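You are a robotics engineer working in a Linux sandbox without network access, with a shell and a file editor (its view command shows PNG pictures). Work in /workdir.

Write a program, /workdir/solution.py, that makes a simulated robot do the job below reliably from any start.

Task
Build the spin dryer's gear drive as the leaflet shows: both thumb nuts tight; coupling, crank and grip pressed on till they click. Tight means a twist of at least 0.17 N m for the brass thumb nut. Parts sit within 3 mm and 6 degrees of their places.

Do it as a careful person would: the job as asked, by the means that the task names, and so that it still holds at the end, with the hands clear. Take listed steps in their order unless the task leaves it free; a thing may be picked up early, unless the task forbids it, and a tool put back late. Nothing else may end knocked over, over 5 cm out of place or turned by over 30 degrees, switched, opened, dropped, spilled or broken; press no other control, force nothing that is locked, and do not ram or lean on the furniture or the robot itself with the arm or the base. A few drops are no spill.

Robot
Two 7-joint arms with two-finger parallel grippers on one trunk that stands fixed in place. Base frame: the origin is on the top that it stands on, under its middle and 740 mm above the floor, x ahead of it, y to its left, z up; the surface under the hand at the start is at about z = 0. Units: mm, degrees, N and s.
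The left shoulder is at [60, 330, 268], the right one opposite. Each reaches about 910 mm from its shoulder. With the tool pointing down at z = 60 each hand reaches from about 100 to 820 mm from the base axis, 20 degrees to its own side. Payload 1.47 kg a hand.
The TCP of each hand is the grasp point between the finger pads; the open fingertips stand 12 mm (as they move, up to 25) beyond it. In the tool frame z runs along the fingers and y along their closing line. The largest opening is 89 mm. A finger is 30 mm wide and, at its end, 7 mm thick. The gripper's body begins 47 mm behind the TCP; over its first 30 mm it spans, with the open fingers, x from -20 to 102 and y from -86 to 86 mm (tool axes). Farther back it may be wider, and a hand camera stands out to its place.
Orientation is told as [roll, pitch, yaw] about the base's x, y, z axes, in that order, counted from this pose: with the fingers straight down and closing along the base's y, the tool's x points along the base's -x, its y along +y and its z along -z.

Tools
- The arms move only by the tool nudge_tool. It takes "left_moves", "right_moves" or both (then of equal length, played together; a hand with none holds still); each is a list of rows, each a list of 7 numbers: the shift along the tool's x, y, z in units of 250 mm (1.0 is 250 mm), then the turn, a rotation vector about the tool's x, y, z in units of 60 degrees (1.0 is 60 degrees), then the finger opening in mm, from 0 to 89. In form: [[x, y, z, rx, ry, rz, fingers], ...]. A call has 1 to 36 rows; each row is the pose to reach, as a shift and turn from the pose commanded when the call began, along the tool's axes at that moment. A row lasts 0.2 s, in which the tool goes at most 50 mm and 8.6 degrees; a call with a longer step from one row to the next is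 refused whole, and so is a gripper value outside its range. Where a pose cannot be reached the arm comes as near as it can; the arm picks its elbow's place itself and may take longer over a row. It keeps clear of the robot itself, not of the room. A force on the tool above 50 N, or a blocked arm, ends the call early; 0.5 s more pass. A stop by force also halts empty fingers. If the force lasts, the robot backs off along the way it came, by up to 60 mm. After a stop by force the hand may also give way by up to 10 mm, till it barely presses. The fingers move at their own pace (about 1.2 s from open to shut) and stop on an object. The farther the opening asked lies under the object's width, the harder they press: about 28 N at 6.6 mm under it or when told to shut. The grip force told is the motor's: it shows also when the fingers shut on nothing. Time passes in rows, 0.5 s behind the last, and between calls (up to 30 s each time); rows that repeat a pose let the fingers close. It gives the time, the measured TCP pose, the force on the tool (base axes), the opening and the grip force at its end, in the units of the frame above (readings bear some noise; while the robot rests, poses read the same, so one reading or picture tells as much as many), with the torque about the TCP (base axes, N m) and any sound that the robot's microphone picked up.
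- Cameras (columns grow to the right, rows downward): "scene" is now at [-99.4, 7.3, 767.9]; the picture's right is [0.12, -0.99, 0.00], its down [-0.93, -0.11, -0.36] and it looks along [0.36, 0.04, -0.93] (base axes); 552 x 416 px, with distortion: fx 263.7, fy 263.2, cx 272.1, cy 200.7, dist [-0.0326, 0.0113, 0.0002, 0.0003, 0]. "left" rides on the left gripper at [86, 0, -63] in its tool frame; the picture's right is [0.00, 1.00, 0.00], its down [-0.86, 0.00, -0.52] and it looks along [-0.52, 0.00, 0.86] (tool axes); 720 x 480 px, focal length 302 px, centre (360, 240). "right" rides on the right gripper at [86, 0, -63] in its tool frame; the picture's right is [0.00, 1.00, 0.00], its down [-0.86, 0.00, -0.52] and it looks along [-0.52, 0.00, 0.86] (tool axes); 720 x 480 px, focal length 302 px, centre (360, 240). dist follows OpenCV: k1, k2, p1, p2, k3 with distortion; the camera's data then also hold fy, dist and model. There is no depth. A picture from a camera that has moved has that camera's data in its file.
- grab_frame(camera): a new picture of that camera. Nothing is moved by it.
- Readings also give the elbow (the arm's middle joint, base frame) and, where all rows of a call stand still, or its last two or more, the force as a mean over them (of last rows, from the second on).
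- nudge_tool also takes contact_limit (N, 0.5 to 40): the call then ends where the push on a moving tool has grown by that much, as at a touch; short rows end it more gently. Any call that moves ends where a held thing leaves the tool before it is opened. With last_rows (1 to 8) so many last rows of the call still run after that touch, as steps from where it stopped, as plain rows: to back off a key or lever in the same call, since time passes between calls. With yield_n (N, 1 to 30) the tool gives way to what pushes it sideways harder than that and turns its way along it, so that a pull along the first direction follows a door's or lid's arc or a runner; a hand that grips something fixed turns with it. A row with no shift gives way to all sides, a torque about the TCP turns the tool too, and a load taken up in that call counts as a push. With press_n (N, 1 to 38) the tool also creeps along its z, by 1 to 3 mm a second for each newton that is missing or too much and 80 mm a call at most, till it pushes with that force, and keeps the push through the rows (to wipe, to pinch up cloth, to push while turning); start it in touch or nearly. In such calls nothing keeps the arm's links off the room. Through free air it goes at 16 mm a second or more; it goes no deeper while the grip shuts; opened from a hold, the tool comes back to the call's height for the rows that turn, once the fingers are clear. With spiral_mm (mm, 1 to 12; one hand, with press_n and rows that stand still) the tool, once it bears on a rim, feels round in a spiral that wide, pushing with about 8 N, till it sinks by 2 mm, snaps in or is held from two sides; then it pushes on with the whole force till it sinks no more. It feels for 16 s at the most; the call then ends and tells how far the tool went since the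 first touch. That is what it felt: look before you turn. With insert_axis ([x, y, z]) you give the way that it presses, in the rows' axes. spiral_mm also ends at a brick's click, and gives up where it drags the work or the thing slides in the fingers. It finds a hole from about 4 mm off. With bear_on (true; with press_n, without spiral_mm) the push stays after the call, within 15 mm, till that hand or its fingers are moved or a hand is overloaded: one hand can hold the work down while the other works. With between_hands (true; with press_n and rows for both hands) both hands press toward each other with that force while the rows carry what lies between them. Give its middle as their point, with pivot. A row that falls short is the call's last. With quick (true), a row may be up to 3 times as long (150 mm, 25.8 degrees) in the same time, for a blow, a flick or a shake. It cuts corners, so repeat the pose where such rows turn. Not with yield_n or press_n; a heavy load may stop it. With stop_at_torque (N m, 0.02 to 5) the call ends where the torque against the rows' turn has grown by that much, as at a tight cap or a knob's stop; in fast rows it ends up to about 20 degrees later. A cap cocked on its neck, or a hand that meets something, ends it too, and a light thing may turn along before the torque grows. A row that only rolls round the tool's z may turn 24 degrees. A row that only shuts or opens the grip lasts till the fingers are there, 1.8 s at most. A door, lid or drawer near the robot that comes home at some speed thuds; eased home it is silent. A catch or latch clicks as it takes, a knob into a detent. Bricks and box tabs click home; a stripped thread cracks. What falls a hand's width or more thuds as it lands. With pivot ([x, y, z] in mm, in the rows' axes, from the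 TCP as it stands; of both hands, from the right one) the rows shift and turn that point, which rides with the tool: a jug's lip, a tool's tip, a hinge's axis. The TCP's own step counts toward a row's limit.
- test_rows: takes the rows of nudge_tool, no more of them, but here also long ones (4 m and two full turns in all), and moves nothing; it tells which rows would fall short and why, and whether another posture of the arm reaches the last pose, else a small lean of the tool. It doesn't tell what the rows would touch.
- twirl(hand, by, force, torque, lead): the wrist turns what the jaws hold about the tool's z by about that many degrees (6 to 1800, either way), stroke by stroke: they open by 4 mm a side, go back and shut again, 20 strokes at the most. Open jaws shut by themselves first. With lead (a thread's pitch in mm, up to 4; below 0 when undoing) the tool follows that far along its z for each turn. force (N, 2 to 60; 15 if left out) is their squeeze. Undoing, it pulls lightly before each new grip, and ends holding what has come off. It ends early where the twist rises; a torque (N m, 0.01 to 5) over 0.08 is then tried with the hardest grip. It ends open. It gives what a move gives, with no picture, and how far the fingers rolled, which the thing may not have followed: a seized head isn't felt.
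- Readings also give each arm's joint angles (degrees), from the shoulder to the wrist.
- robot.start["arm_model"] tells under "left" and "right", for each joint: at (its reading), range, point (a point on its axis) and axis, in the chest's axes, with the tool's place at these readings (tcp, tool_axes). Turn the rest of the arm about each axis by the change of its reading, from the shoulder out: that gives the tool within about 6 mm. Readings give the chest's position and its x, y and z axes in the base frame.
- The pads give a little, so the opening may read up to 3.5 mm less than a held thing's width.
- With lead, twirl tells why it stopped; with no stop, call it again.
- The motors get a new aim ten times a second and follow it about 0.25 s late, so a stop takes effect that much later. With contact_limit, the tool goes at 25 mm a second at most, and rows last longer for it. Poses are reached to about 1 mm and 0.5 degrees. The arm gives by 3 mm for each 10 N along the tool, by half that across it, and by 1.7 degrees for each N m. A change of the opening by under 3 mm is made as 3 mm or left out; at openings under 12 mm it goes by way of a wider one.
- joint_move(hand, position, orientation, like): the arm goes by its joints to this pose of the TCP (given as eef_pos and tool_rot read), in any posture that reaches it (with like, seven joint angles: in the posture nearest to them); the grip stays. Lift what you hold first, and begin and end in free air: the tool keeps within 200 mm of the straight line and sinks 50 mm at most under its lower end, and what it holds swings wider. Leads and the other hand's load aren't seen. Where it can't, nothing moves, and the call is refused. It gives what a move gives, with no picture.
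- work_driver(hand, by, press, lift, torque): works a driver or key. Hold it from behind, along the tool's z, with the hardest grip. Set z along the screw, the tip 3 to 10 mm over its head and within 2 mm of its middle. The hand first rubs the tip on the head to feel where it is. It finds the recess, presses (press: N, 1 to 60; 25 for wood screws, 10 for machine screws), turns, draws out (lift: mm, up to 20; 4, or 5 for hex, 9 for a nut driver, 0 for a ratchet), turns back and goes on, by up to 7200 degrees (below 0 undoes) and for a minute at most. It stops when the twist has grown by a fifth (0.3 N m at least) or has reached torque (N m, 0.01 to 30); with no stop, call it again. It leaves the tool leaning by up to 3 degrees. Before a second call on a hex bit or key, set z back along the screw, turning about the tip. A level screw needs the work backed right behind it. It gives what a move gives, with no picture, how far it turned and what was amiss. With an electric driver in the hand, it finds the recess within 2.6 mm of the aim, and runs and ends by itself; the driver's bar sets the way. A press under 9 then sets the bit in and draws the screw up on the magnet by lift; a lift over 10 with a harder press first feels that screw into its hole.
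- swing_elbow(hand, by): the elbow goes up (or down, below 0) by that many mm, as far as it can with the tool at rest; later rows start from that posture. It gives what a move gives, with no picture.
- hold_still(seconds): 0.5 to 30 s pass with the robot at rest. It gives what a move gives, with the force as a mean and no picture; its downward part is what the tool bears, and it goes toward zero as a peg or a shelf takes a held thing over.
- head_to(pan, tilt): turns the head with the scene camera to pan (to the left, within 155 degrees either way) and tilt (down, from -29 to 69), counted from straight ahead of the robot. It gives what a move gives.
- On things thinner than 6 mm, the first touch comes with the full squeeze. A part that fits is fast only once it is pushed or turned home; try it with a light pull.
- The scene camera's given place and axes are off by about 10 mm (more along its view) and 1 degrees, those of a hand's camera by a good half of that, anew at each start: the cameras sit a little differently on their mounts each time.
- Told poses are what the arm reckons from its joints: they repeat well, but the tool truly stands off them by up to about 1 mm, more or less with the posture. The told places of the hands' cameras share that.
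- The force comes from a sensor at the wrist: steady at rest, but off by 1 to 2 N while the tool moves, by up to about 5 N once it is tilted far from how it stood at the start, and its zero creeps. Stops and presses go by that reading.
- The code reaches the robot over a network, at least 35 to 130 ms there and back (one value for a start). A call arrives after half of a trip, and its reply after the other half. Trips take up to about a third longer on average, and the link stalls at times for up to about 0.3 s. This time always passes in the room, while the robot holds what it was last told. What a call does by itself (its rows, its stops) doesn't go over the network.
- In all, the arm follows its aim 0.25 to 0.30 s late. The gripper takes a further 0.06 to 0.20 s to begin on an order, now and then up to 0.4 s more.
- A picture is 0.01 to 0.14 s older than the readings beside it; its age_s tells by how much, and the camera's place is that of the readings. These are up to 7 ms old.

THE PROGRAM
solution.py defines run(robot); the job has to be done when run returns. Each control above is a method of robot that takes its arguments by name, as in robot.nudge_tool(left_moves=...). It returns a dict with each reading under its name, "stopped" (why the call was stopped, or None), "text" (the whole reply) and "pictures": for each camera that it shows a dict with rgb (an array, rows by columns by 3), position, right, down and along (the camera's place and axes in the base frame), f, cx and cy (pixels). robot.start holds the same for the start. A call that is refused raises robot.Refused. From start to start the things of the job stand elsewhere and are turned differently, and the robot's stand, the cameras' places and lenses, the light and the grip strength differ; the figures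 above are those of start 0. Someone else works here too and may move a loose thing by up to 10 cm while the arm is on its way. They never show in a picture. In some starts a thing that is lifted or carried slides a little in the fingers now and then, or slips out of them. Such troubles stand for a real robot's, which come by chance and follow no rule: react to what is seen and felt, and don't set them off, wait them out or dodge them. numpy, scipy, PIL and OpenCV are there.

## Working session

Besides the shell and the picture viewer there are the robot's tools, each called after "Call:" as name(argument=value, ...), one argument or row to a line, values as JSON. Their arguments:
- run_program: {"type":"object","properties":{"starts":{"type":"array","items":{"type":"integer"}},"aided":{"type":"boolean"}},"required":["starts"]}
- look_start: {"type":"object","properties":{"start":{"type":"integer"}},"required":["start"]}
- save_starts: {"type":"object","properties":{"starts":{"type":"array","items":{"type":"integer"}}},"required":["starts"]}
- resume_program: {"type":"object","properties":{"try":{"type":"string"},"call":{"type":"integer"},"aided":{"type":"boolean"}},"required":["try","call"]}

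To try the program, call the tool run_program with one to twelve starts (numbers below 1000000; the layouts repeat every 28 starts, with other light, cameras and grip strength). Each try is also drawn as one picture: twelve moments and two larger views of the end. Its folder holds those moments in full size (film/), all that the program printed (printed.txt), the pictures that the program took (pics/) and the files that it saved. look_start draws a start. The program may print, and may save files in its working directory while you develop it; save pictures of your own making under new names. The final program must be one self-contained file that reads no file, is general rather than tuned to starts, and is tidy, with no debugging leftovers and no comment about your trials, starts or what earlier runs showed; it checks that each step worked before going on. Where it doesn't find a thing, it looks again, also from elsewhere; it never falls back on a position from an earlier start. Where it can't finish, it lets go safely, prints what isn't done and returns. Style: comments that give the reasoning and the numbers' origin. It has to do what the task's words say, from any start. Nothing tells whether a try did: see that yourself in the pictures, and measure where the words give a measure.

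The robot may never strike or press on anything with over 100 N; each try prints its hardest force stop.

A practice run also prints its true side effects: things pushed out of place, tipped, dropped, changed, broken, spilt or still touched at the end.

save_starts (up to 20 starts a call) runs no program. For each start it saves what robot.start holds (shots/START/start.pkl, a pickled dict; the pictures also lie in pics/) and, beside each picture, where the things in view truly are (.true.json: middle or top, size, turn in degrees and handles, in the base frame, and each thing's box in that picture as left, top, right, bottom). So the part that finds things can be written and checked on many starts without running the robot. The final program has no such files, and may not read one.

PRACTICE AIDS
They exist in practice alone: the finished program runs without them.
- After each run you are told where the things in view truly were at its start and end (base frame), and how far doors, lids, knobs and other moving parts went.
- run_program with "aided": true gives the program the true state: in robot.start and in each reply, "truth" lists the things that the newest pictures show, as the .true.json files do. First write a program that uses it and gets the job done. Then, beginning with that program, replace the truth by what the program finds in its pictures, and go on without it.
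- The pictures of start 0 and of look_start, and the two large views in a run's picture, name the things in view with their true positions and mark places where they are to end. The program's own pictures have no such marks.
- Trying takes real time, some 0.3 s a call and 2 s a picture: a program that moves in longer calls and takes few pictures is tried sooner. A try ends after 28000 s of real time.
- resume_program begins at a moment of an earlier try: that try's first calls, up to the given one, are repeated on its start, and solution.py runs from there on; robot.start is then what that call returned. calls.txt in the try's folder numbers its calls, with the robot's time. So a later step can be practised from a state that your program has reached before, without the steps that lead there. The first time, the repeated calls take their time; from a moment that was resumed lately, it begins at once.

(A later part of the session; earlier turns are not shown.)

```bash
cd /workdir && ls && wc -l src/*.py dev/*.py && cat src/a_geometry.py src/b_things.py
```

```text
dev
pics
runs
shots
solution.py
src
start0
   117 src/a_geometry.py
   135 src/b_things.py
   146 src/c_vision.py
   177 src/d_room.py
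   206 src/e_arm.py
   229 src/f_bench.py
   193 src/g_search.py
   196 src/h_handling.py
   320 src/i_fitting.py
     9 dev/crop.py
    24 dev/draw.py
     8 dev/dv.py
     4 dev/ed.py
    22 dev/ex1.py
    28 dev/ex2.py
    25 dev/ex3.py
    15 dev/ex4.py
    23 dev/ex5.py
    20 dev/geo1.py
    27 dev/geo2.py
    38 dev/geo3.py
    51 dev/geo4.py
    34 dev/geo5.py
    46 dev/geo6.py
    12 dev/kin0.py
    62 dev/lib0.py
    12 dev/m.py
     5 dev/m2.py
    11 dev/m3.py
    26 dev/m4.py
    27 dev/m5.py
    15 dev/m6.py
    26 dev/m7.py
    43 dev/m8.py
    17 dev/m9.py
    14 dev/mont.py
    27 dev/p1.py
     9 dev/p2.py
    17 dev/p3.py
    50 dev/p4.py
     4 dev/r1.py
    14 dev/r2.py
    16 dev/r3.py
    18 dev/r4.py
    26 dev/replay.py
    15 dev/t1.py
    20 dev/t2.py
     9 dev/t3.py
    10 dev/t4.py
     5 dev/t5.py
    19 dev/t6.py
     8 dev/t7.py
    11 dev/truth.py
   104 dev/vis0.py
     9 dev/vw.py
   120 dev/x1.py
    11 dev/x2.py
    72 dev/x3.py
    47 dev/x_common.py
    25 dev/x_room0.py
  3029 total
import itertools
import re

import cv2
import numpy as np
from scipy.sparse import csr_matrix
from scipy.sparse.csgraph import dijkstra
from scipy.spatial import ConvexHull, KDTree
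from scipy.spatial.transform import Rotation

# ---------------------------------------------------------------------------------------------
# Poses: 4 x 4 matrices, in mm and degrees
# ---------------------------------------------------------------------------------------------

inv = np.linalg.inv
norm = np.linalg.norm
TOOL_DOWN = np.diag([-1.0, 1, -1, 1])  # the tool's axes at roll = pitch = yaw = 0


def shift(x=0.0, y=0.0, z=0.0):
    T = np.eye(4)
    T[:3, 3] = x, y, z
    return T


def turn(x=0.0, y=0.0, z=0.0):
    """The turn about a rotation vector."""
    T = np.eye(4)
    T[:3, :3] = cv2.Rodrigues(np.radians(np.array([x, y, z], float)))[0]
    return T


def turn_of(T):
    return Rotation.from_matrix(T[:3, :3]).as_rotvec(degrees=True)


def carry(T, points):
    return np.asarray(points, float) @ T[:3, :3].T + T[:3, 3]


def heading(v):
    return np.degrees(np.arctan2(v[1], v[0]))


def tilt(T):
    return np.degrees(np.arccos(np.clip(T[2, 2], -1, 1)))


def wrap(angle, period=360.0):
    return (angle + period / 2) % period - period / 2


def framed(axes, origin):
    """The frame with the axes of one pose and the origin of another."""
    T = axes.copy()
    T[:3, 3] = origin[:3, 3]
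    return T


# ---------------------------------------------------------------------------------------------
# Bodies: convex solids and sharp rims, used both to match pictures and to keep clear of things
# ---------------------------------------------------------------------------------------------

def ring(r, z, x=0.0, y=0.0, n=32):
    a = np.arange(n) * 2 * np.pi / n
    return np.c_[x + r * np.cos(a), y + r * np.sin(a), np.full(n, float(z))]


def lathe(profile, x=0.0, y=0.0, n=32):
    return np.vstack([ring(r, z, x, y, n) for r, z in profile])


def drum(r, z0, z1, x=0.0, y=0.0, n=32):
    return lathe([(r, z0), (r, z1)], x, y, n)


def box(xs, ys, zs):
    return np.array(list(itertools.product(xs, ys, zs)), float)


class Body:
    """solids show their outline, rims are closed lines, and cores only hide and obstruct.

    A matt body shows no edges against itself.
    """

    def __init__(self, solids=(), rims=(), cores=(), matt=False):
        self.solids, self.rims, self.matt = list(solids), list(rims), matt
        self.lumps = lumps = self.solids + list(cores)
        planes = [np.unique(ConvexHull(v).equations.round(4), axis=0) for v in lumps]
        self.first = np.cumsum([0] + [len(p) for p in planes[:-1]])
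        self.planes = np.vstack(planes).astype(np.float32)
        self.points = np.vstack(lumps + self.rims)
        self.middle = (self.points.min(0) + self.points.max(0)) / 2
        self.radius = norm(self.points - self.middle, axis=1).max()

    def heights(self, points):
        return self.planes[:, :3] @ points.T.astype(np.float32) + self.planes[:, 3:]

    def distance(self, points):
        """A lower bound of each point's distance, below 0 inside."""
        far = norm(points - self.middle, axis=1) - self.radius
        near = far < 100
        if near.any():
            far[near] = np.maximum.reduceat(self.heights(points[near]), self.first).min(0)
        return far

    def hides(self, eye, points, swell):
        """Which lines of sight pass through the body, made thicker by swell."""
        at_eye = self.heights(eye[None]) - np.float32(swell)
        at_end = self.heights(points) - np.float32(swell)
        with np.errstate(divide="ignore", invalid="ignore"):
            t = at_eye / (at_eye - at_end)
        enter = np.maximum.reduceat(np.where(at_eye > 0, np.where(at_end > 0, 2, t), 0), self.first)
        leave = np.minimum.reduceat(np.where(at_end > 0, t, 1), self.first)
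        return (enter < leave).any(0)


# ---------------------------------------------------------------------------------------------
# The things. Sizes were measured in close pictures; a part's origin is the middle of its foot
# and its z is its axis as mounted.
# ---------------------------------------------------------------------------------------------

def teeth(n, z, phase=0.0):
    """The outline of a gear of module 1.5, with a tooth on x when phase is 0."""
    a = (np.arange(n)[:, None] + phase + [-0.3, -0.22, -0.08, 0.08, 0.22, 0.3]) * 2 * np.pi / n
    r = 0.75 * n + np.array([-1.9, 0, 1.5, 1.5, 0, -1.9])
    return np.c_[(r * np.cos(a)).ravel(), (r * np.sin(a)).ravel(), np.full(6 * n, float(z))]


def hexagon(r, z):
    return carry(turn(z=30), ring(r, z, n=6))


def oblong(x, y, z):
    return np.array([[-x, -y, z], [x, -y, z], [x, y, z], [-x, y, z]], float)


PLATE_TOP, PILLAR_TOP, STUD_TOP, STUD_X = 10.0, 44.6, 63.0, 88.0
PIN_X = {"yellow": -29.95, "white": 6.55, "pinion": 39.9}
PIN_TOP = {"yellow": 40.0, "white": 44.4, "pinion": 35.9}
PINS = Body(solids=[lathe([(2.82, 10), (2.82, PIN_TOP[k] - 1), (1.8, PIN_TOP[k])], PIN_X[k], 0, 16) for k in PIN_X])
FITTINGS = Body(
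    solids=[lathe([(3.63, 10), (3.63, 12.4), (2.2, 13.2)], x, y, 16)
            for x in (-70, 70) for y in (-29.1, 29.1)]
    + PINS.solids
    + [drum(7.9, PLATE_TOP, PILLAR_TOP, x) for x in (-STUD_X, STUD_X)]
    + [lathe([(2.9, PILLAR_TOP), (2.9, STUD_TOP - 1), (1.9, STUD_TOP)], x, 0, 16)
       for x in (-STUD_X, STUD_X)],
    cores=[box((-104.3, 104.3), (-39.26, 39.26), (0, PLATE_TOP))])
# The plate's bevelled rim shows as a double line: good for finding the base, not for measuring it.
BASE = Body(FITTINGS.solids, [oblong(104.3, 39.26, PLATE_TOP)], FITTINGS.lumps[-1:])

REST = Body(cores=[box((x - 7, x + 7), (-27, 27), (0, 14)) for x in (-60, 60)] + [box((-60, 60), (-5, 5), (0, 8))])


class Kind:
    """What is known of one kind of part.

    tint: the ranges of its colour against the top (see tints).
    tilts: the turns about its x in which it can come to rest, the usual one first.
    hold: its width between the pads, the lowest that the fingers may go on it, and its top there.
    pitch: the turn from one of its teeth to the next.
    mark: the piece of it that a later part has to mate with, and that piece's pitch.
    """

    def __init__(self, name, body, tint, tilts, hold=None, pitch=0, mark=None, round=True):
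        self.name, self.body, self.tint, self.hold = name, body, tint, hold
        self.pitch, self.mark, self.round = pitch, mark, round
        self.rests = [shift(z=-carry(turn(x=a), body.points)[:, 2].min()) @ turn(x=a) for a in tilts]


# The yellow gear's tip. Like the crank's hole, it has a flat towards x.
HEX = Body(solids=[np.vstack([hexagon(5.75, 52), hexagon(5.75, 60.4), hexagon(4.3, 62)])],
           rims=[hexagon(5.75, 60.4), hexagon(4.3, 62)])
BLACK = (-9, -0.45), (-0.02, 0.45), (-0.08, 0.08)
PALE = (-0.6, 9), (0.13, 0.55), (-0.08, 0.08)
KINDS = {
    "base": Kind("base", BASE, ((-9, 0.2), (-9, -0.2), (-0.2, 0.2)), [0], round=False),
    "pinion": Kind(
        "red pinion",
        Body(solids=[drum(6.3, 8.2, 32.3), drum(4.75, 32.3, 47), lathe([(3.5, 47), (3.5, 55), (2.5, 56)])],
             rims=[teeth(12, 8.2), teeth(12, 0)], cores=[drum(10, 0, 8.2)]),
        ((-9, 9), (0.4, 9), (-9, -0.12)), [0, 98.5], (12.6, 14, 32), 30,
        (Body(rims=[teeth(12, 8.2), teeth(12, 0)], cores=[drum(8, 0, 8.2), drum(6.3, 8.2, 32.3)]), 30)),
    "white": Kind(
        "white double gear",
        Body(solids=[drum(6.2, 20.5, 32)], rims=[teeth(32, 8.2), teeth(32, 0), teeth(12, 20.5), ring(3.0, 32)],
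             cores=[drum(25, 0, 8.2), drum(9, 8.2, 20.5)]),
        PALE, [0, 129], (12.4, 21.5, 32), 11.25, (Body(rims=[teeth(12, 20.5)], cores=[drum(6.2, 20.5, 32)]), 30)),
    "spacer": Kind(
        "black spacer", Body(solids=[drum(9, 0, 12.8)], rims=[ring(9, 12.8), ring(3.8, 12.8), ring(3.8, 0)]),
        BLACK, [0, 90], (18, 3, 12.8)),
    "yellow": Kind(
        "yellow crank gear",
        Body(solids=[drum(10, 8, 20.5), drum(6.9, 20.5, 52), *HEX.solids],
             rims=[teeth(36, 8, 0.5), teeth(36, 0, 0.5), *HEX.rims], cores=[drum(28, 0, 8)]),
        ((-9, 9), (0.65, 9), (0.15, 9)), [0, 113.4], (13.8, 30, 52), 10, (HEX, 60)),
    "bridge": Kind(
        "silver bridge plate",
        Body(solids=[box((-103, 103), (-16, 16), (0, 7))],
             rims=[oblong(103, 16, 7), ring(3.2, 7, -STUD_X), ring(7.1, 7, PIN_X["yellow"]),
                   ring(5.05, 7, PIN_X["pinion"]), ring(3.2, 7, STUD_X)]),
        PALE, [0], (32, -3, 7), round=False),
    "nut": Kind(
        "brass thumb nut", Body(solids=[drum(12.4, 5, 13), drum(6, 0, 5)], rims=[ring(12.4, 13), ring(2.9, 13), ring(2.9, 0)]),
        ((-9, 9), (0.6, 9), (0.03, 9)), [0, 90, 180], (24.8, 3, 13)),
    "coupling": Kind(
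        "green coupling",
        Body(solids=[drum(10.85, 0, 11.2)]
             + [carry(turn(z=a), box((5.2, 10.4), (-2.15, 2.15), (11.2, 16))) for a in (0, 120, 240)],
             rims=[ring(4.6, 0)]),
        ((-9, 9), (-0.3, 0.45), (0.17, 9)), [0, 90, 180], (21.7, 3, 11), 120),
    "crank": Kind(
        "grey crank",
        Body(solids=[drum(12, 0, 12.2), drum(8.8, 0, 12.1, 61), box((5, 61), (-6.3, 6.3), (0.4, 10.3)),
                     lathe([(3.95, 12.1), (3.95, 36.5), (3, 37.5)], 61)], rims=[hexagon(5.9, 12.2), hexagon(5.9, 0)]),
        ((-1.4, 9), (0.07, 0.45), (-0.08, 0.08)), [0], (24, 3, 12), round=False),
    "grip": Kind(
        "black crank grip",
        Body(solids=[lathe([(10.95, 0), (10.95, 34.8), (7.9, 37.9)])], rims=[ring(4.5, 0)]),
        BLACK, [90, 0, 180], (21.9, 15, 34)),
}
ORDER = ("pinion", "white", "spacer", "yellow", "bridge", "nut", "nut", "coupling", "crank", "grip")  # the leaflet's
CRANK_ARM = 61.0
CRANK_PIN = (7.9, 14, 36)  # the hold by which a lying crank is stood up
CRANK_WEB = (29, 0.4, 10.3)  # x and the two faces of the web between hub and boss
KINDS["bridge"].rests.insert(0, shift(z=14))  # on its rest
# On its side the crank lies on hub and boss, whose radii differ by 3.2 mm.
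KINDS["crank"].rests[:0] = [shift(z=12) @ turn(y=3) @ turn(x=side) for side in (-90, 90)]


def fingertip(opening):
    """How far the tips stand beyond the TCP: the fingers swing on links 55 mm long."""
    return np.sqrt(55 ** 2 - (35.465 - (88.8 - min(opening, 88.8)) / 2) ** 2) - 29.48


def fingers(opening):
    """Both fingers in the tool frame: blade, pad and rib, and the knuckles that hide them."""
    def slab(half, corner, ys, end):
        a = np.radians([0, 30, 60, 90])
        side = np.vstack([np.c_[half - corner + corner * np.cos(a), end - corner + corner * np.sin(a)],
                          [half, -54.5]])
        return np.array([[s * x, y, z] for x, z in side for s in (1, -1) for y in ys])

    def both(lumps):
        return [(v + [0, opening / 2, fingertip(opening)]) * [1, s, 1] for v in lumps for s in (1, -1)]

    return Body(solids=both([slab(15.93, 3.91, (2.08, 6.93), 0), slab(14.61, 2.69, (0.08, 2.08), -1.33),
                             box((-7.82, 7.82), (2.08, 13.91), (-54.5, -11.56))]),
                cores=both([box((-18, 18), (-3, 34), (-77.5, -39.5))]), matt=True)
```

```bash
cd /workdir && cat src/c_vision.py src/d_room.py
```

```text
# ---------------------------------------------------------------------------------------------
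# Matching bodies to pictures by their edges
# ---------------------------------------------------------------------------------------------

def told_pose(picture):
    T = shift(*picture["position"])
    T[:3, :3] = Rotation.from_matrix(np.array([picture[k] for k in ("right", "down", "along")]).T).as_matrix()
    return T


class View:
    """One picture, taken from pose."""

    def __init__(self, picture, pose, hiding=()):
        self.rgb = picture["rgb"]
        self.image = cv2.GaussianBlur(self.rgb.astype(np.float32), (0, 0), 0.6)
        self.pose = pose
        self.eye = self.pose[:3, 3]
        self.f = np.array([picture["f"], picture.get("fy", picture["f"])])
        self.centre = np.array([picture["cx"], picture["cy"]]) - 0.5  # pixel middles are whole
        self.dist = picture.get("dist")
        self.size = np.array(self.rgb.shape[1::-1])
        self.hiding = list(hiding)  # (body, pose) of what the hand itself puts into the picture

    def project(self, points):
        C = (points - self.eye) @ self.pose[:3, :3]
        p = C[..., :2] / np.maximum(C[..., 2:], 1.0)
        if self.dist is not None:
            r2 = np.minimum((p * p).sum(-1, keepdims=True), 2.5)
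            p = p * (1 + self.dist[0] * r2 + self.dist[1] * r2 ** 2)
        return p * self.f + self.centre

    def shows(self, pixels, border=3):
        return ((pixels > border) & (pixels < self.size - 1 - border)).all(-1)

    def colours(self, pixels):
        p = pixels.astype(np.float32)
        return cv2.remap(self.image, p[..., 0], p[..., 1], cv2.INTER_LINEAR,
                         borderMode=cv2.BORDER_REPLICATE)

    def contour(self, body, T, others=(), step=2.0):
        """Points on the body's visible edges, about step pixels apart, with their image normals."""
        starts, ends = [], []
        for k, lump in enumerate(body.solids + body.rims):
            if k < len(body.solids):
                flat = self.project(carry(T, lump)).astype(np.float32)
                lump = lump[cv2.convexHull(flat, returnPoints=False)[:, 0]]
            starts.append(lump)
            ends.append(np.roll(lump, -1, 0))
        A, B = np.vstack(starts), np.vstack(ends)
        along = self.project(carry(T, B)) - self.project(carry(T, A))
        length = norm(along, axis=1) + 1e-9
        run = np.r_[0, np.cumsum(np.minimum(length, 1000))]
        at = np.arange(step / 2, run[-1], step)
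        k = np.searchsorted(run, at) - 1
        own = A[k] + (B - A)[k] * ((at - run[k]) / np.diff(run)[k])[:, None]
        normals = (along[:, ::-1] * [1, -1] / length[:, None])[k]
        points = carry(T, own)
        seen = self.shows(self.project(points))
        eye = carry(inv(T), self.eye)
        seen[seen] = ~body.hides(eye, 2 * own[seen] - eye if body.matt else own[seen], -0.12)
        for other, U in self.hiding + list(others):
            back = inv(U)
            seen[seen] = ~other.hides(carry(back, self.eye), carry(back, points[seen]), 0.7)
        return points[seen], normals[seen]

    def edges(self, pixels, normals, reach):
        """The offset of the strongest near edge along each normal, and its strength from 0 to 1."""
        t = np.arange(-reach - 1, reach + 1.01, 0.5)
        line = pixels[:, None] + t[None, :, None] * normals[:, None]
        sideways = normals[:, None, ::-1] * [-1, 1]
        profile = sum(self.colours(line + s * sideways) for s in (-0.8, 0, 0.8)) / 3
        g = norm(profile[:, 2:] - profile[:, :-2], axis=2)
        t = t[2:-2]
        peak = (g[:, 1:-1] >= g[:, :-2]) & (g[:, 1:-1] > g[:, 2:])
        k = np.argmax(peak * g[:, 1:-1] * np.exp(-(t / reach) ** 2), axis=1)
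        a, b, c = (g[np.arange(len(g)), k + i] for i in range(3))
        offset = t[k] + 0.25 * (a - c) / np.minimum(a - 2 * b + c, -1e-6)
        return offset, np.where(peak.any(1), np.clip(b / 12, 0, 1), 0)  # 12 grey levels: beyond grain

    def match(self, body, T, others=()):
        """The share of the body's visible edges that the picture bears out."""
        points, normals = self.contour(body, T, others)
        if len(points) < 10:
            return 0.0
        offset, strength = self.edges(self.project(points), normals, 2.0)
        return float(np.mean(strength * np.exp(-(offset / 0.8) ** 2)))

    def fit(self, body, T, sigma, frame=None, others=(), riders=(), reach=6):
        """The pose near T in which the body's edges lie on those in the picture.

        sigma tells how far it may be shifted and turned along the axes of frame (0: not at all).
        others stand in the way, riders move with it, and reach is the first search width in pixels.
        """
        frame = shift(*T[:3, 3]) if frame is None else frame
        sigma = np.array(sigma, float)
        free = np.nonzero(sigma)[0]
        x = np.zeros(6)

        def motion(x):
            return frame @ shift(*x[:3]) @ turn(*x[3:]) @ inv(frame)

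        for width in [w for w in (30, 25, 20, 15, 10, 6, 4, 3, 2, 1.5, 1.5) if w <= reach]:
            now = motion(x)
            group = [(b, now @ U) for b, U in [(body, T), *riders]]
            found = [self.contour(b, U, [*others, *group[:k], *group[k + 1:]]) for k, (b, U) in enumerate(group)]
            points, normals = (np.vstack(column) for column in zip(*found))
            if not len(points):
                break
            pixels = self.project(points)
            offset, strength = self.edges(pixels, normals, width)
            nudged = [self.project(carry(motion(x + 0.01 * np.eye(6)[k]) @ inv(now), points)) for k in free]
            J = ((np.array(nudged) - pixels) * normals).sum(2).T / 0.01
            step = np.zeros(len(free))
            for power in (1, 1, 1, 2, 2, 2):  # edges that don't agree count less and less
                w = strength / (1 + ((offset - J @ step) / (width / 4)) ** 2) ** power
                step = np.linalg.solve(J.T @ (J * w[:, None]) + np.diag(sigma[free] ** -2),
                                       J.T @ (w * offset) - x[free] / sigma[free] ** 2)
            x[free] += step
        return motion(x) @ T

    def outline(self, body, T):
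        """The body's convex lumps as polygons in the picture."""
        return [cv2.convexHull(self.project(carry(T, v)).astype(np.float32))[:, 0] for v in body.lumps]

    def cover(self, things):
        """The pixels that these (body, pose) take up."""
        polygons = [p for body, T in things for p in self.outline(body, T)]
        return filled(polygons, self.size) > 0

    def at_height(self, pixel, z):
        """Where a pixel's line of sight passes that height (for the hand cameras: no distortion)."""
        ray = self.pose[:3, :3] @ np.r_[(pixel - self.centre) / self.f, 1]
        return self.eye + ray * (z - self.eye[2]) / min(ray[2], -1e-3)


def filled(polygons, size):
    mask = np.zeros(size[::-1], np.uint8)
    for p in polygons:
        cv2.fillConvexPoly(mask, np.clip(p * 16, -1e6, 1e6).round().astype(np.int32), 1, shift=4)
    return mask


def disc(width):
    return cv2.getStructuringElement(cv2.MORPH_ELLIPSE, (width, width))

# ---------------------------------------------------------------------------------------------
# The room: wherever a camera sees the bench's top, its line of sight was free
# ---------------------------------------------------------------------------------------------

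class Room:
    CELL = 5.0
    LEVELS = (0, 25, 50, 80, 120, 170, 220)
    TALL = 280  # what has not been seen may be as tall as the leaflet, the tallest thing here

    def __init__(self):
        self.cells = np.moveaxis(np.mgrid[-600:1100:self.CELL, -1200:1200:self.CELL, :1][..., 0], 0, -1)
        self.height = np.full(self.cells.shape[:2], self.TALL, np.float32)
        self.walls = self.edges = np.zeros((0, 3))  # (nx, ny, d): inside while n . p < d
        self.slabs = []

    def find_top(self, view, robot):
        """Set view.top: smooth stretches, outside the mask robot, with the colour of the top.

        The top is bluer than walls, floor and leaflet by 0.25 and more in log colour; coloured
        light moves its own colour by up to 0.25, but gently.
        """
        L = np.log(cv2.GaussianBlur(view.image, (0, 0), 1.4) + 8)
        slope = np.hypot(*(norm(cv2.Sobel(L, -1, *way), axis=2) for way in ((1, 0), (0, 1)))) / 8
        smooth = (slope < 0.035) & ~robot
        known = self.height == 0
        if not known.any():  # the robot stands on the top
            known = norm(self.cells - [150, 0, 0], axis=2) < 250
        pixels = view.project(self.cells[known])
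        u, v = pixels[view.shows(pixels)].round().astype(int).T
        view.top = np.zeros_like(smooth)
        if smooth[v, u].sum() < 50:
            return
        L = L - np.median(L[v, u][smooth[v, u]], axis=0)
        blue, green = L @ [-2, 1, 1], L @ [-1, 2, -1]
        _, labels, stats, _ = cv2.connectedComponentsWithStats(np.uint8(smooth & (blue > -0.3)), connectivity=4)
        areas = stats[:, cv2.CC_STAT_AREA] / labels.size
        for k in np.nonzero(areas > 0.004)[0][1:]:
            patch = labels == k
            # The leaflet's drawings have the top's colour too, but lie over no known top.
            if np.median(blue[patch]) > -0.15 and abs(np.median(green[patch])) < 0.12 and (
                    areas[k] > 0.04 or patch[v, u].sum() > 20):
                view.top |= patch

    def learn(self, view):
        for z in self.LEVELS:
            i, j = np.nonzero(self.height > z)
            pixels = view.project(self.cells[i, j] + [0, 0, z])
            shown = view.shows(pixels)
            u, v = pixels[shown].round().astype(int).T
            free = view.top[v, u]
            self.height[i[shown][free], j[shown][free]] = z

    def outline(self, robot_balls):
        """Work out the top's four edges, and the walls that may rise at them."""
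        top = self.cells[cv2.morphologyEx(np.uint8(self.height == 0), cv2.MORPH_OPEN, disc(5)) > 0, :2]
        corners = cv2.boxPoints(cv2.minAreaRect(top.astype(np.float32))).astype(float)
        self.middle = np.r_[corners.mean(0), 0]
        out = (corners + np.roll(corners, 1, 0)) / 2 - self.middle[:2]
        normals = out / norm(out, axis=1, keepdims=True)
        self.edges = np.c_[normals, np.zeros(4)]
        for edge, (x, y) in zip(self.edges, normals):
            # An edge is where a fifth of the top's strips reach: fewer may be a patch of wall taken for top.
            strips = top @ [-y, x] // 25
            edge[2] = np.percentile([(top[strips == k] @ [x, y]).max() for k in np.unique(strips)], 80)
        # The long side at the robot's back is open. At the others a wall may rise, though not
        # through where the arms stood at the start.
        back = np.argmin(normals[:, 0] / norm(out, axis=1))
        self.front_edge, self.walls = self.edges[back], np.delete(self.edges, back, 0)
        middles, radii = robot_balls
        self.walls[:, 2] = np.maximum(self.walls[:, 2], (middles[:, :2] @ self.walls[:, :2].T + radii[:, None]).max(0))

    def chart(self, things):
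        """Work out the distances to all that is not one of the known things."""
        for body, T in things:
            near = norm(self.cells - T[:3, 3] * [1, 1, 0], axis=2) < body.radius + norm(body.middle[:2]) + 20
            gaps = [body.distance(carry(inv(T), self.cells[near] + [0, 0, z])) for z in (5, 18)]
            self.height[near] *= np.min(gaps, axis=0) > 15
        height = self.height * (self.inside(self.front_edge[None], self.cells) > 20)
        height *= cv2.morphologyEx(np.uint8(height > 0), cv2.MORPH_OPEN, disc(13))  # narrower is a part or a shadow
        self.slabs = []
        for below, z in zip(self.LEVELS, self.LEVELS[1:] + (self.TALL,)):
            solid = np.uint8(height > below)
            outside, inside = (cv2.distanceTransform(m, cv2.DIST_L2, cv2.DIST_MASK_PRECISE) for m in (1 - solid, solid))
            self.slabs.append((z, (outside - inside) * self.CELL))

    def index(self, points):
        k = ((points[..., :2] - self.cells[0, 0, :2]) / self.CELL).round().astype(int)
        return tuple(np.moveaxis(np.clip(k, 0, np.array(self.height.shape) - 1), -1, 0))

    def distance(self, points):
        """From each point to the nearest obstacle that stands on the top; below 0 inside."""
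        at, gaps = self.index(points), []
        for z, plan in self.slabs:
            beside, over = plan[at], points[..., 2] - z
            gaps.append(np.where((beside > 0) & (over > 0), np.hypot(beside, over), np.maximum(beside, over)))
        return np.min(gaps, axis=0)

    @staticmethod
    def inside(lines, points):
        return (lines[:, 2] - points[..., :2] @ lines[:, :2].T).min(-1)


# ---------------------------------------------------------------------------------------------
# Finding things by colour, shape and edges
# ---------------------------------------------------------------------------------------------

def tints(view):
    """Each pixel against the top around it, in log colour: brightness, warmth and greenness."""
    L, top = np.log(view.image + 8), view.top.astype(np.float32)
    small = cv2.resize(np.dstack([L * top[..., None], top]), None, fx=0.25, fy=0.25, interpolation=cv2.INTER_AREA)
    spread = sum(weight * cv2.GaussianBlur(small, (0, 0), s) for weight, s in ((1, 2.5), (1e-2, 8), (1e-4, 30)))
    D = L - cv2.resize(spread[..., :3] / (spread[..., 3:] + 1e-20), tuple(view.size))
    return cv2.GaussianBlur(D, (0, 0), 0.6) @ np.float32([[1 / 3, 1, -0.5], [1 / 3, 0, 1], [1 / 3, -1, -0.5]])


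def tinted(view, kind):
    low, high = np.array(KINDS[kind].tint).T
    return ((view.tints > low) & (view.tints < high)).all(2)


def overlay(view, signs, scale, body, T, slide):
    """Slide the body's outline over signs (+1 tinted, -1 not): how well it fills, and the pose then."""
    polygons = [p * scale for p in view.outline(body, T)]
    low, high = np.vstack(polygons).min(0).astype(int) - 5, np.vstack(polygons).max(0).astype(int) + 6
    shape = filled([p - low for p in polygons], high - low)
    inner, around = cv2.erode(shape, disc(3)), cv2.dilate(shape, disc(7)) - shape
    stamp = np.float32(inner / max(inner.sum(), 1) - around / max(around.sum(), 1)) / 2
    rows, columns = (np.arange(low[k] - slide, high[k] + slide) for k in (1, 0))
    fits = cv2.matchTemplate(signs.take(rows, 0, mode="clip").take(columns, 1, mode="clip"), stamp, cv2.TM_CCORR)
    _, best, _, where = cv2.minMaxLoc(fits)
    middle = carry(T, body.middle)
    moved = view.at_height(view.project(middle) + (np.array(where) - slide) / scale, middle[2])
    return best, shift(*(moved - middle)) @ T


def in_sight(view, body, T, blind):
    shape = cv2.dilate(filled([p + 200 for p in view.outline(body, T)], view.size + 400), disc(7)) > 0
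    return np.pad(blind, 200, constant_values=True)[shape].sum() < 0.07 * shape.sum()


def sightings(view, kind, blind, where, odds=0.75):
    """(score, pose) of whatever looks like that kind, outside the mask blind, at places where(point)."""
    body, rests = KINDS[kind].body, KINDS[kind].rests
    mask = tinted(view, kind) & ~blind
    signs = np.float32(2 * mask - 1) * ~blind
    signs[[0, -1]] = signs[:, [0, -1]] = 0
    blobs = cv2.morphologyEx(np.uint8(mask), cv2.MORPH_OPEN, disc(3))
    count, labels, stats, middles = cv2.connectedComponentsWithStats(cv2.dilate(blobs, disc(3)))
    found = []
    for k in range(1, count):
        middle = view.at_height(middles[k], 15)
        pixel = np.dot(middle - view.eye, view.pose[:3, 2]) / view.f[0]  # its size there, in mm
        if not (0.4 < max(stats[k, 2:4]) * pixel / body.radius < 5 and where(middle)):
            continue
        rim = cv2.dilate(np.uint8(labels == k), disc(25)) > cv2.dilate(np.uint8(labels == k), disc(15))
        if view.top[rim].mean() < 0.25:  # a part has the top around it
            continue
        scale = min(1, max(pixel / 1.5, 14 * pixel / body.radius))
        scaled = cv2.resize(signs, None, fx=scale, fy=scale, interpolation=cv2.INTER_AREA)
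        step = int(np.clip(600 / body.radius, 6, 20))
        guesses = []
        for rest in rests:
            for spin in range(0, 360, 360 if KINDS[kind].round and abs(rest[2, 2]) > 0.99 else step):
                T = turn(z=spin) @ rest
                own = carry(T, body.middle)
                T = shift(*(view.at_height(middles[k], own[2]) - own)) @ T
                fill, T = overlay(view, scaled, scale, body, T, int(0.7 * body.radius / pixel * scale) + 2)
                guesses.append((fill * (1 if np.isclose(rest[2, 2], rests[0][2, 2], atol=0.1) else odds), T))
        guesses.sort(key=lambda guess: -guess[0])
        tried = [(fill, view.fit(body, T, [4, 4, 0, 0, 0, 6], shift(*carry(T, body.middle))))
                 for fill, T in guesses[:6] if fill > max(0.4, guesses[0][0] - 0.15)]
        if tried:
            score, T = max(((fill * view.match(body, T), T) for fill, T in tried), key=lambda one: one[0])
            if in_sight(view, body, T, blind):  # else it may be a piece of something else
                found.append((score, T))
    return found
```

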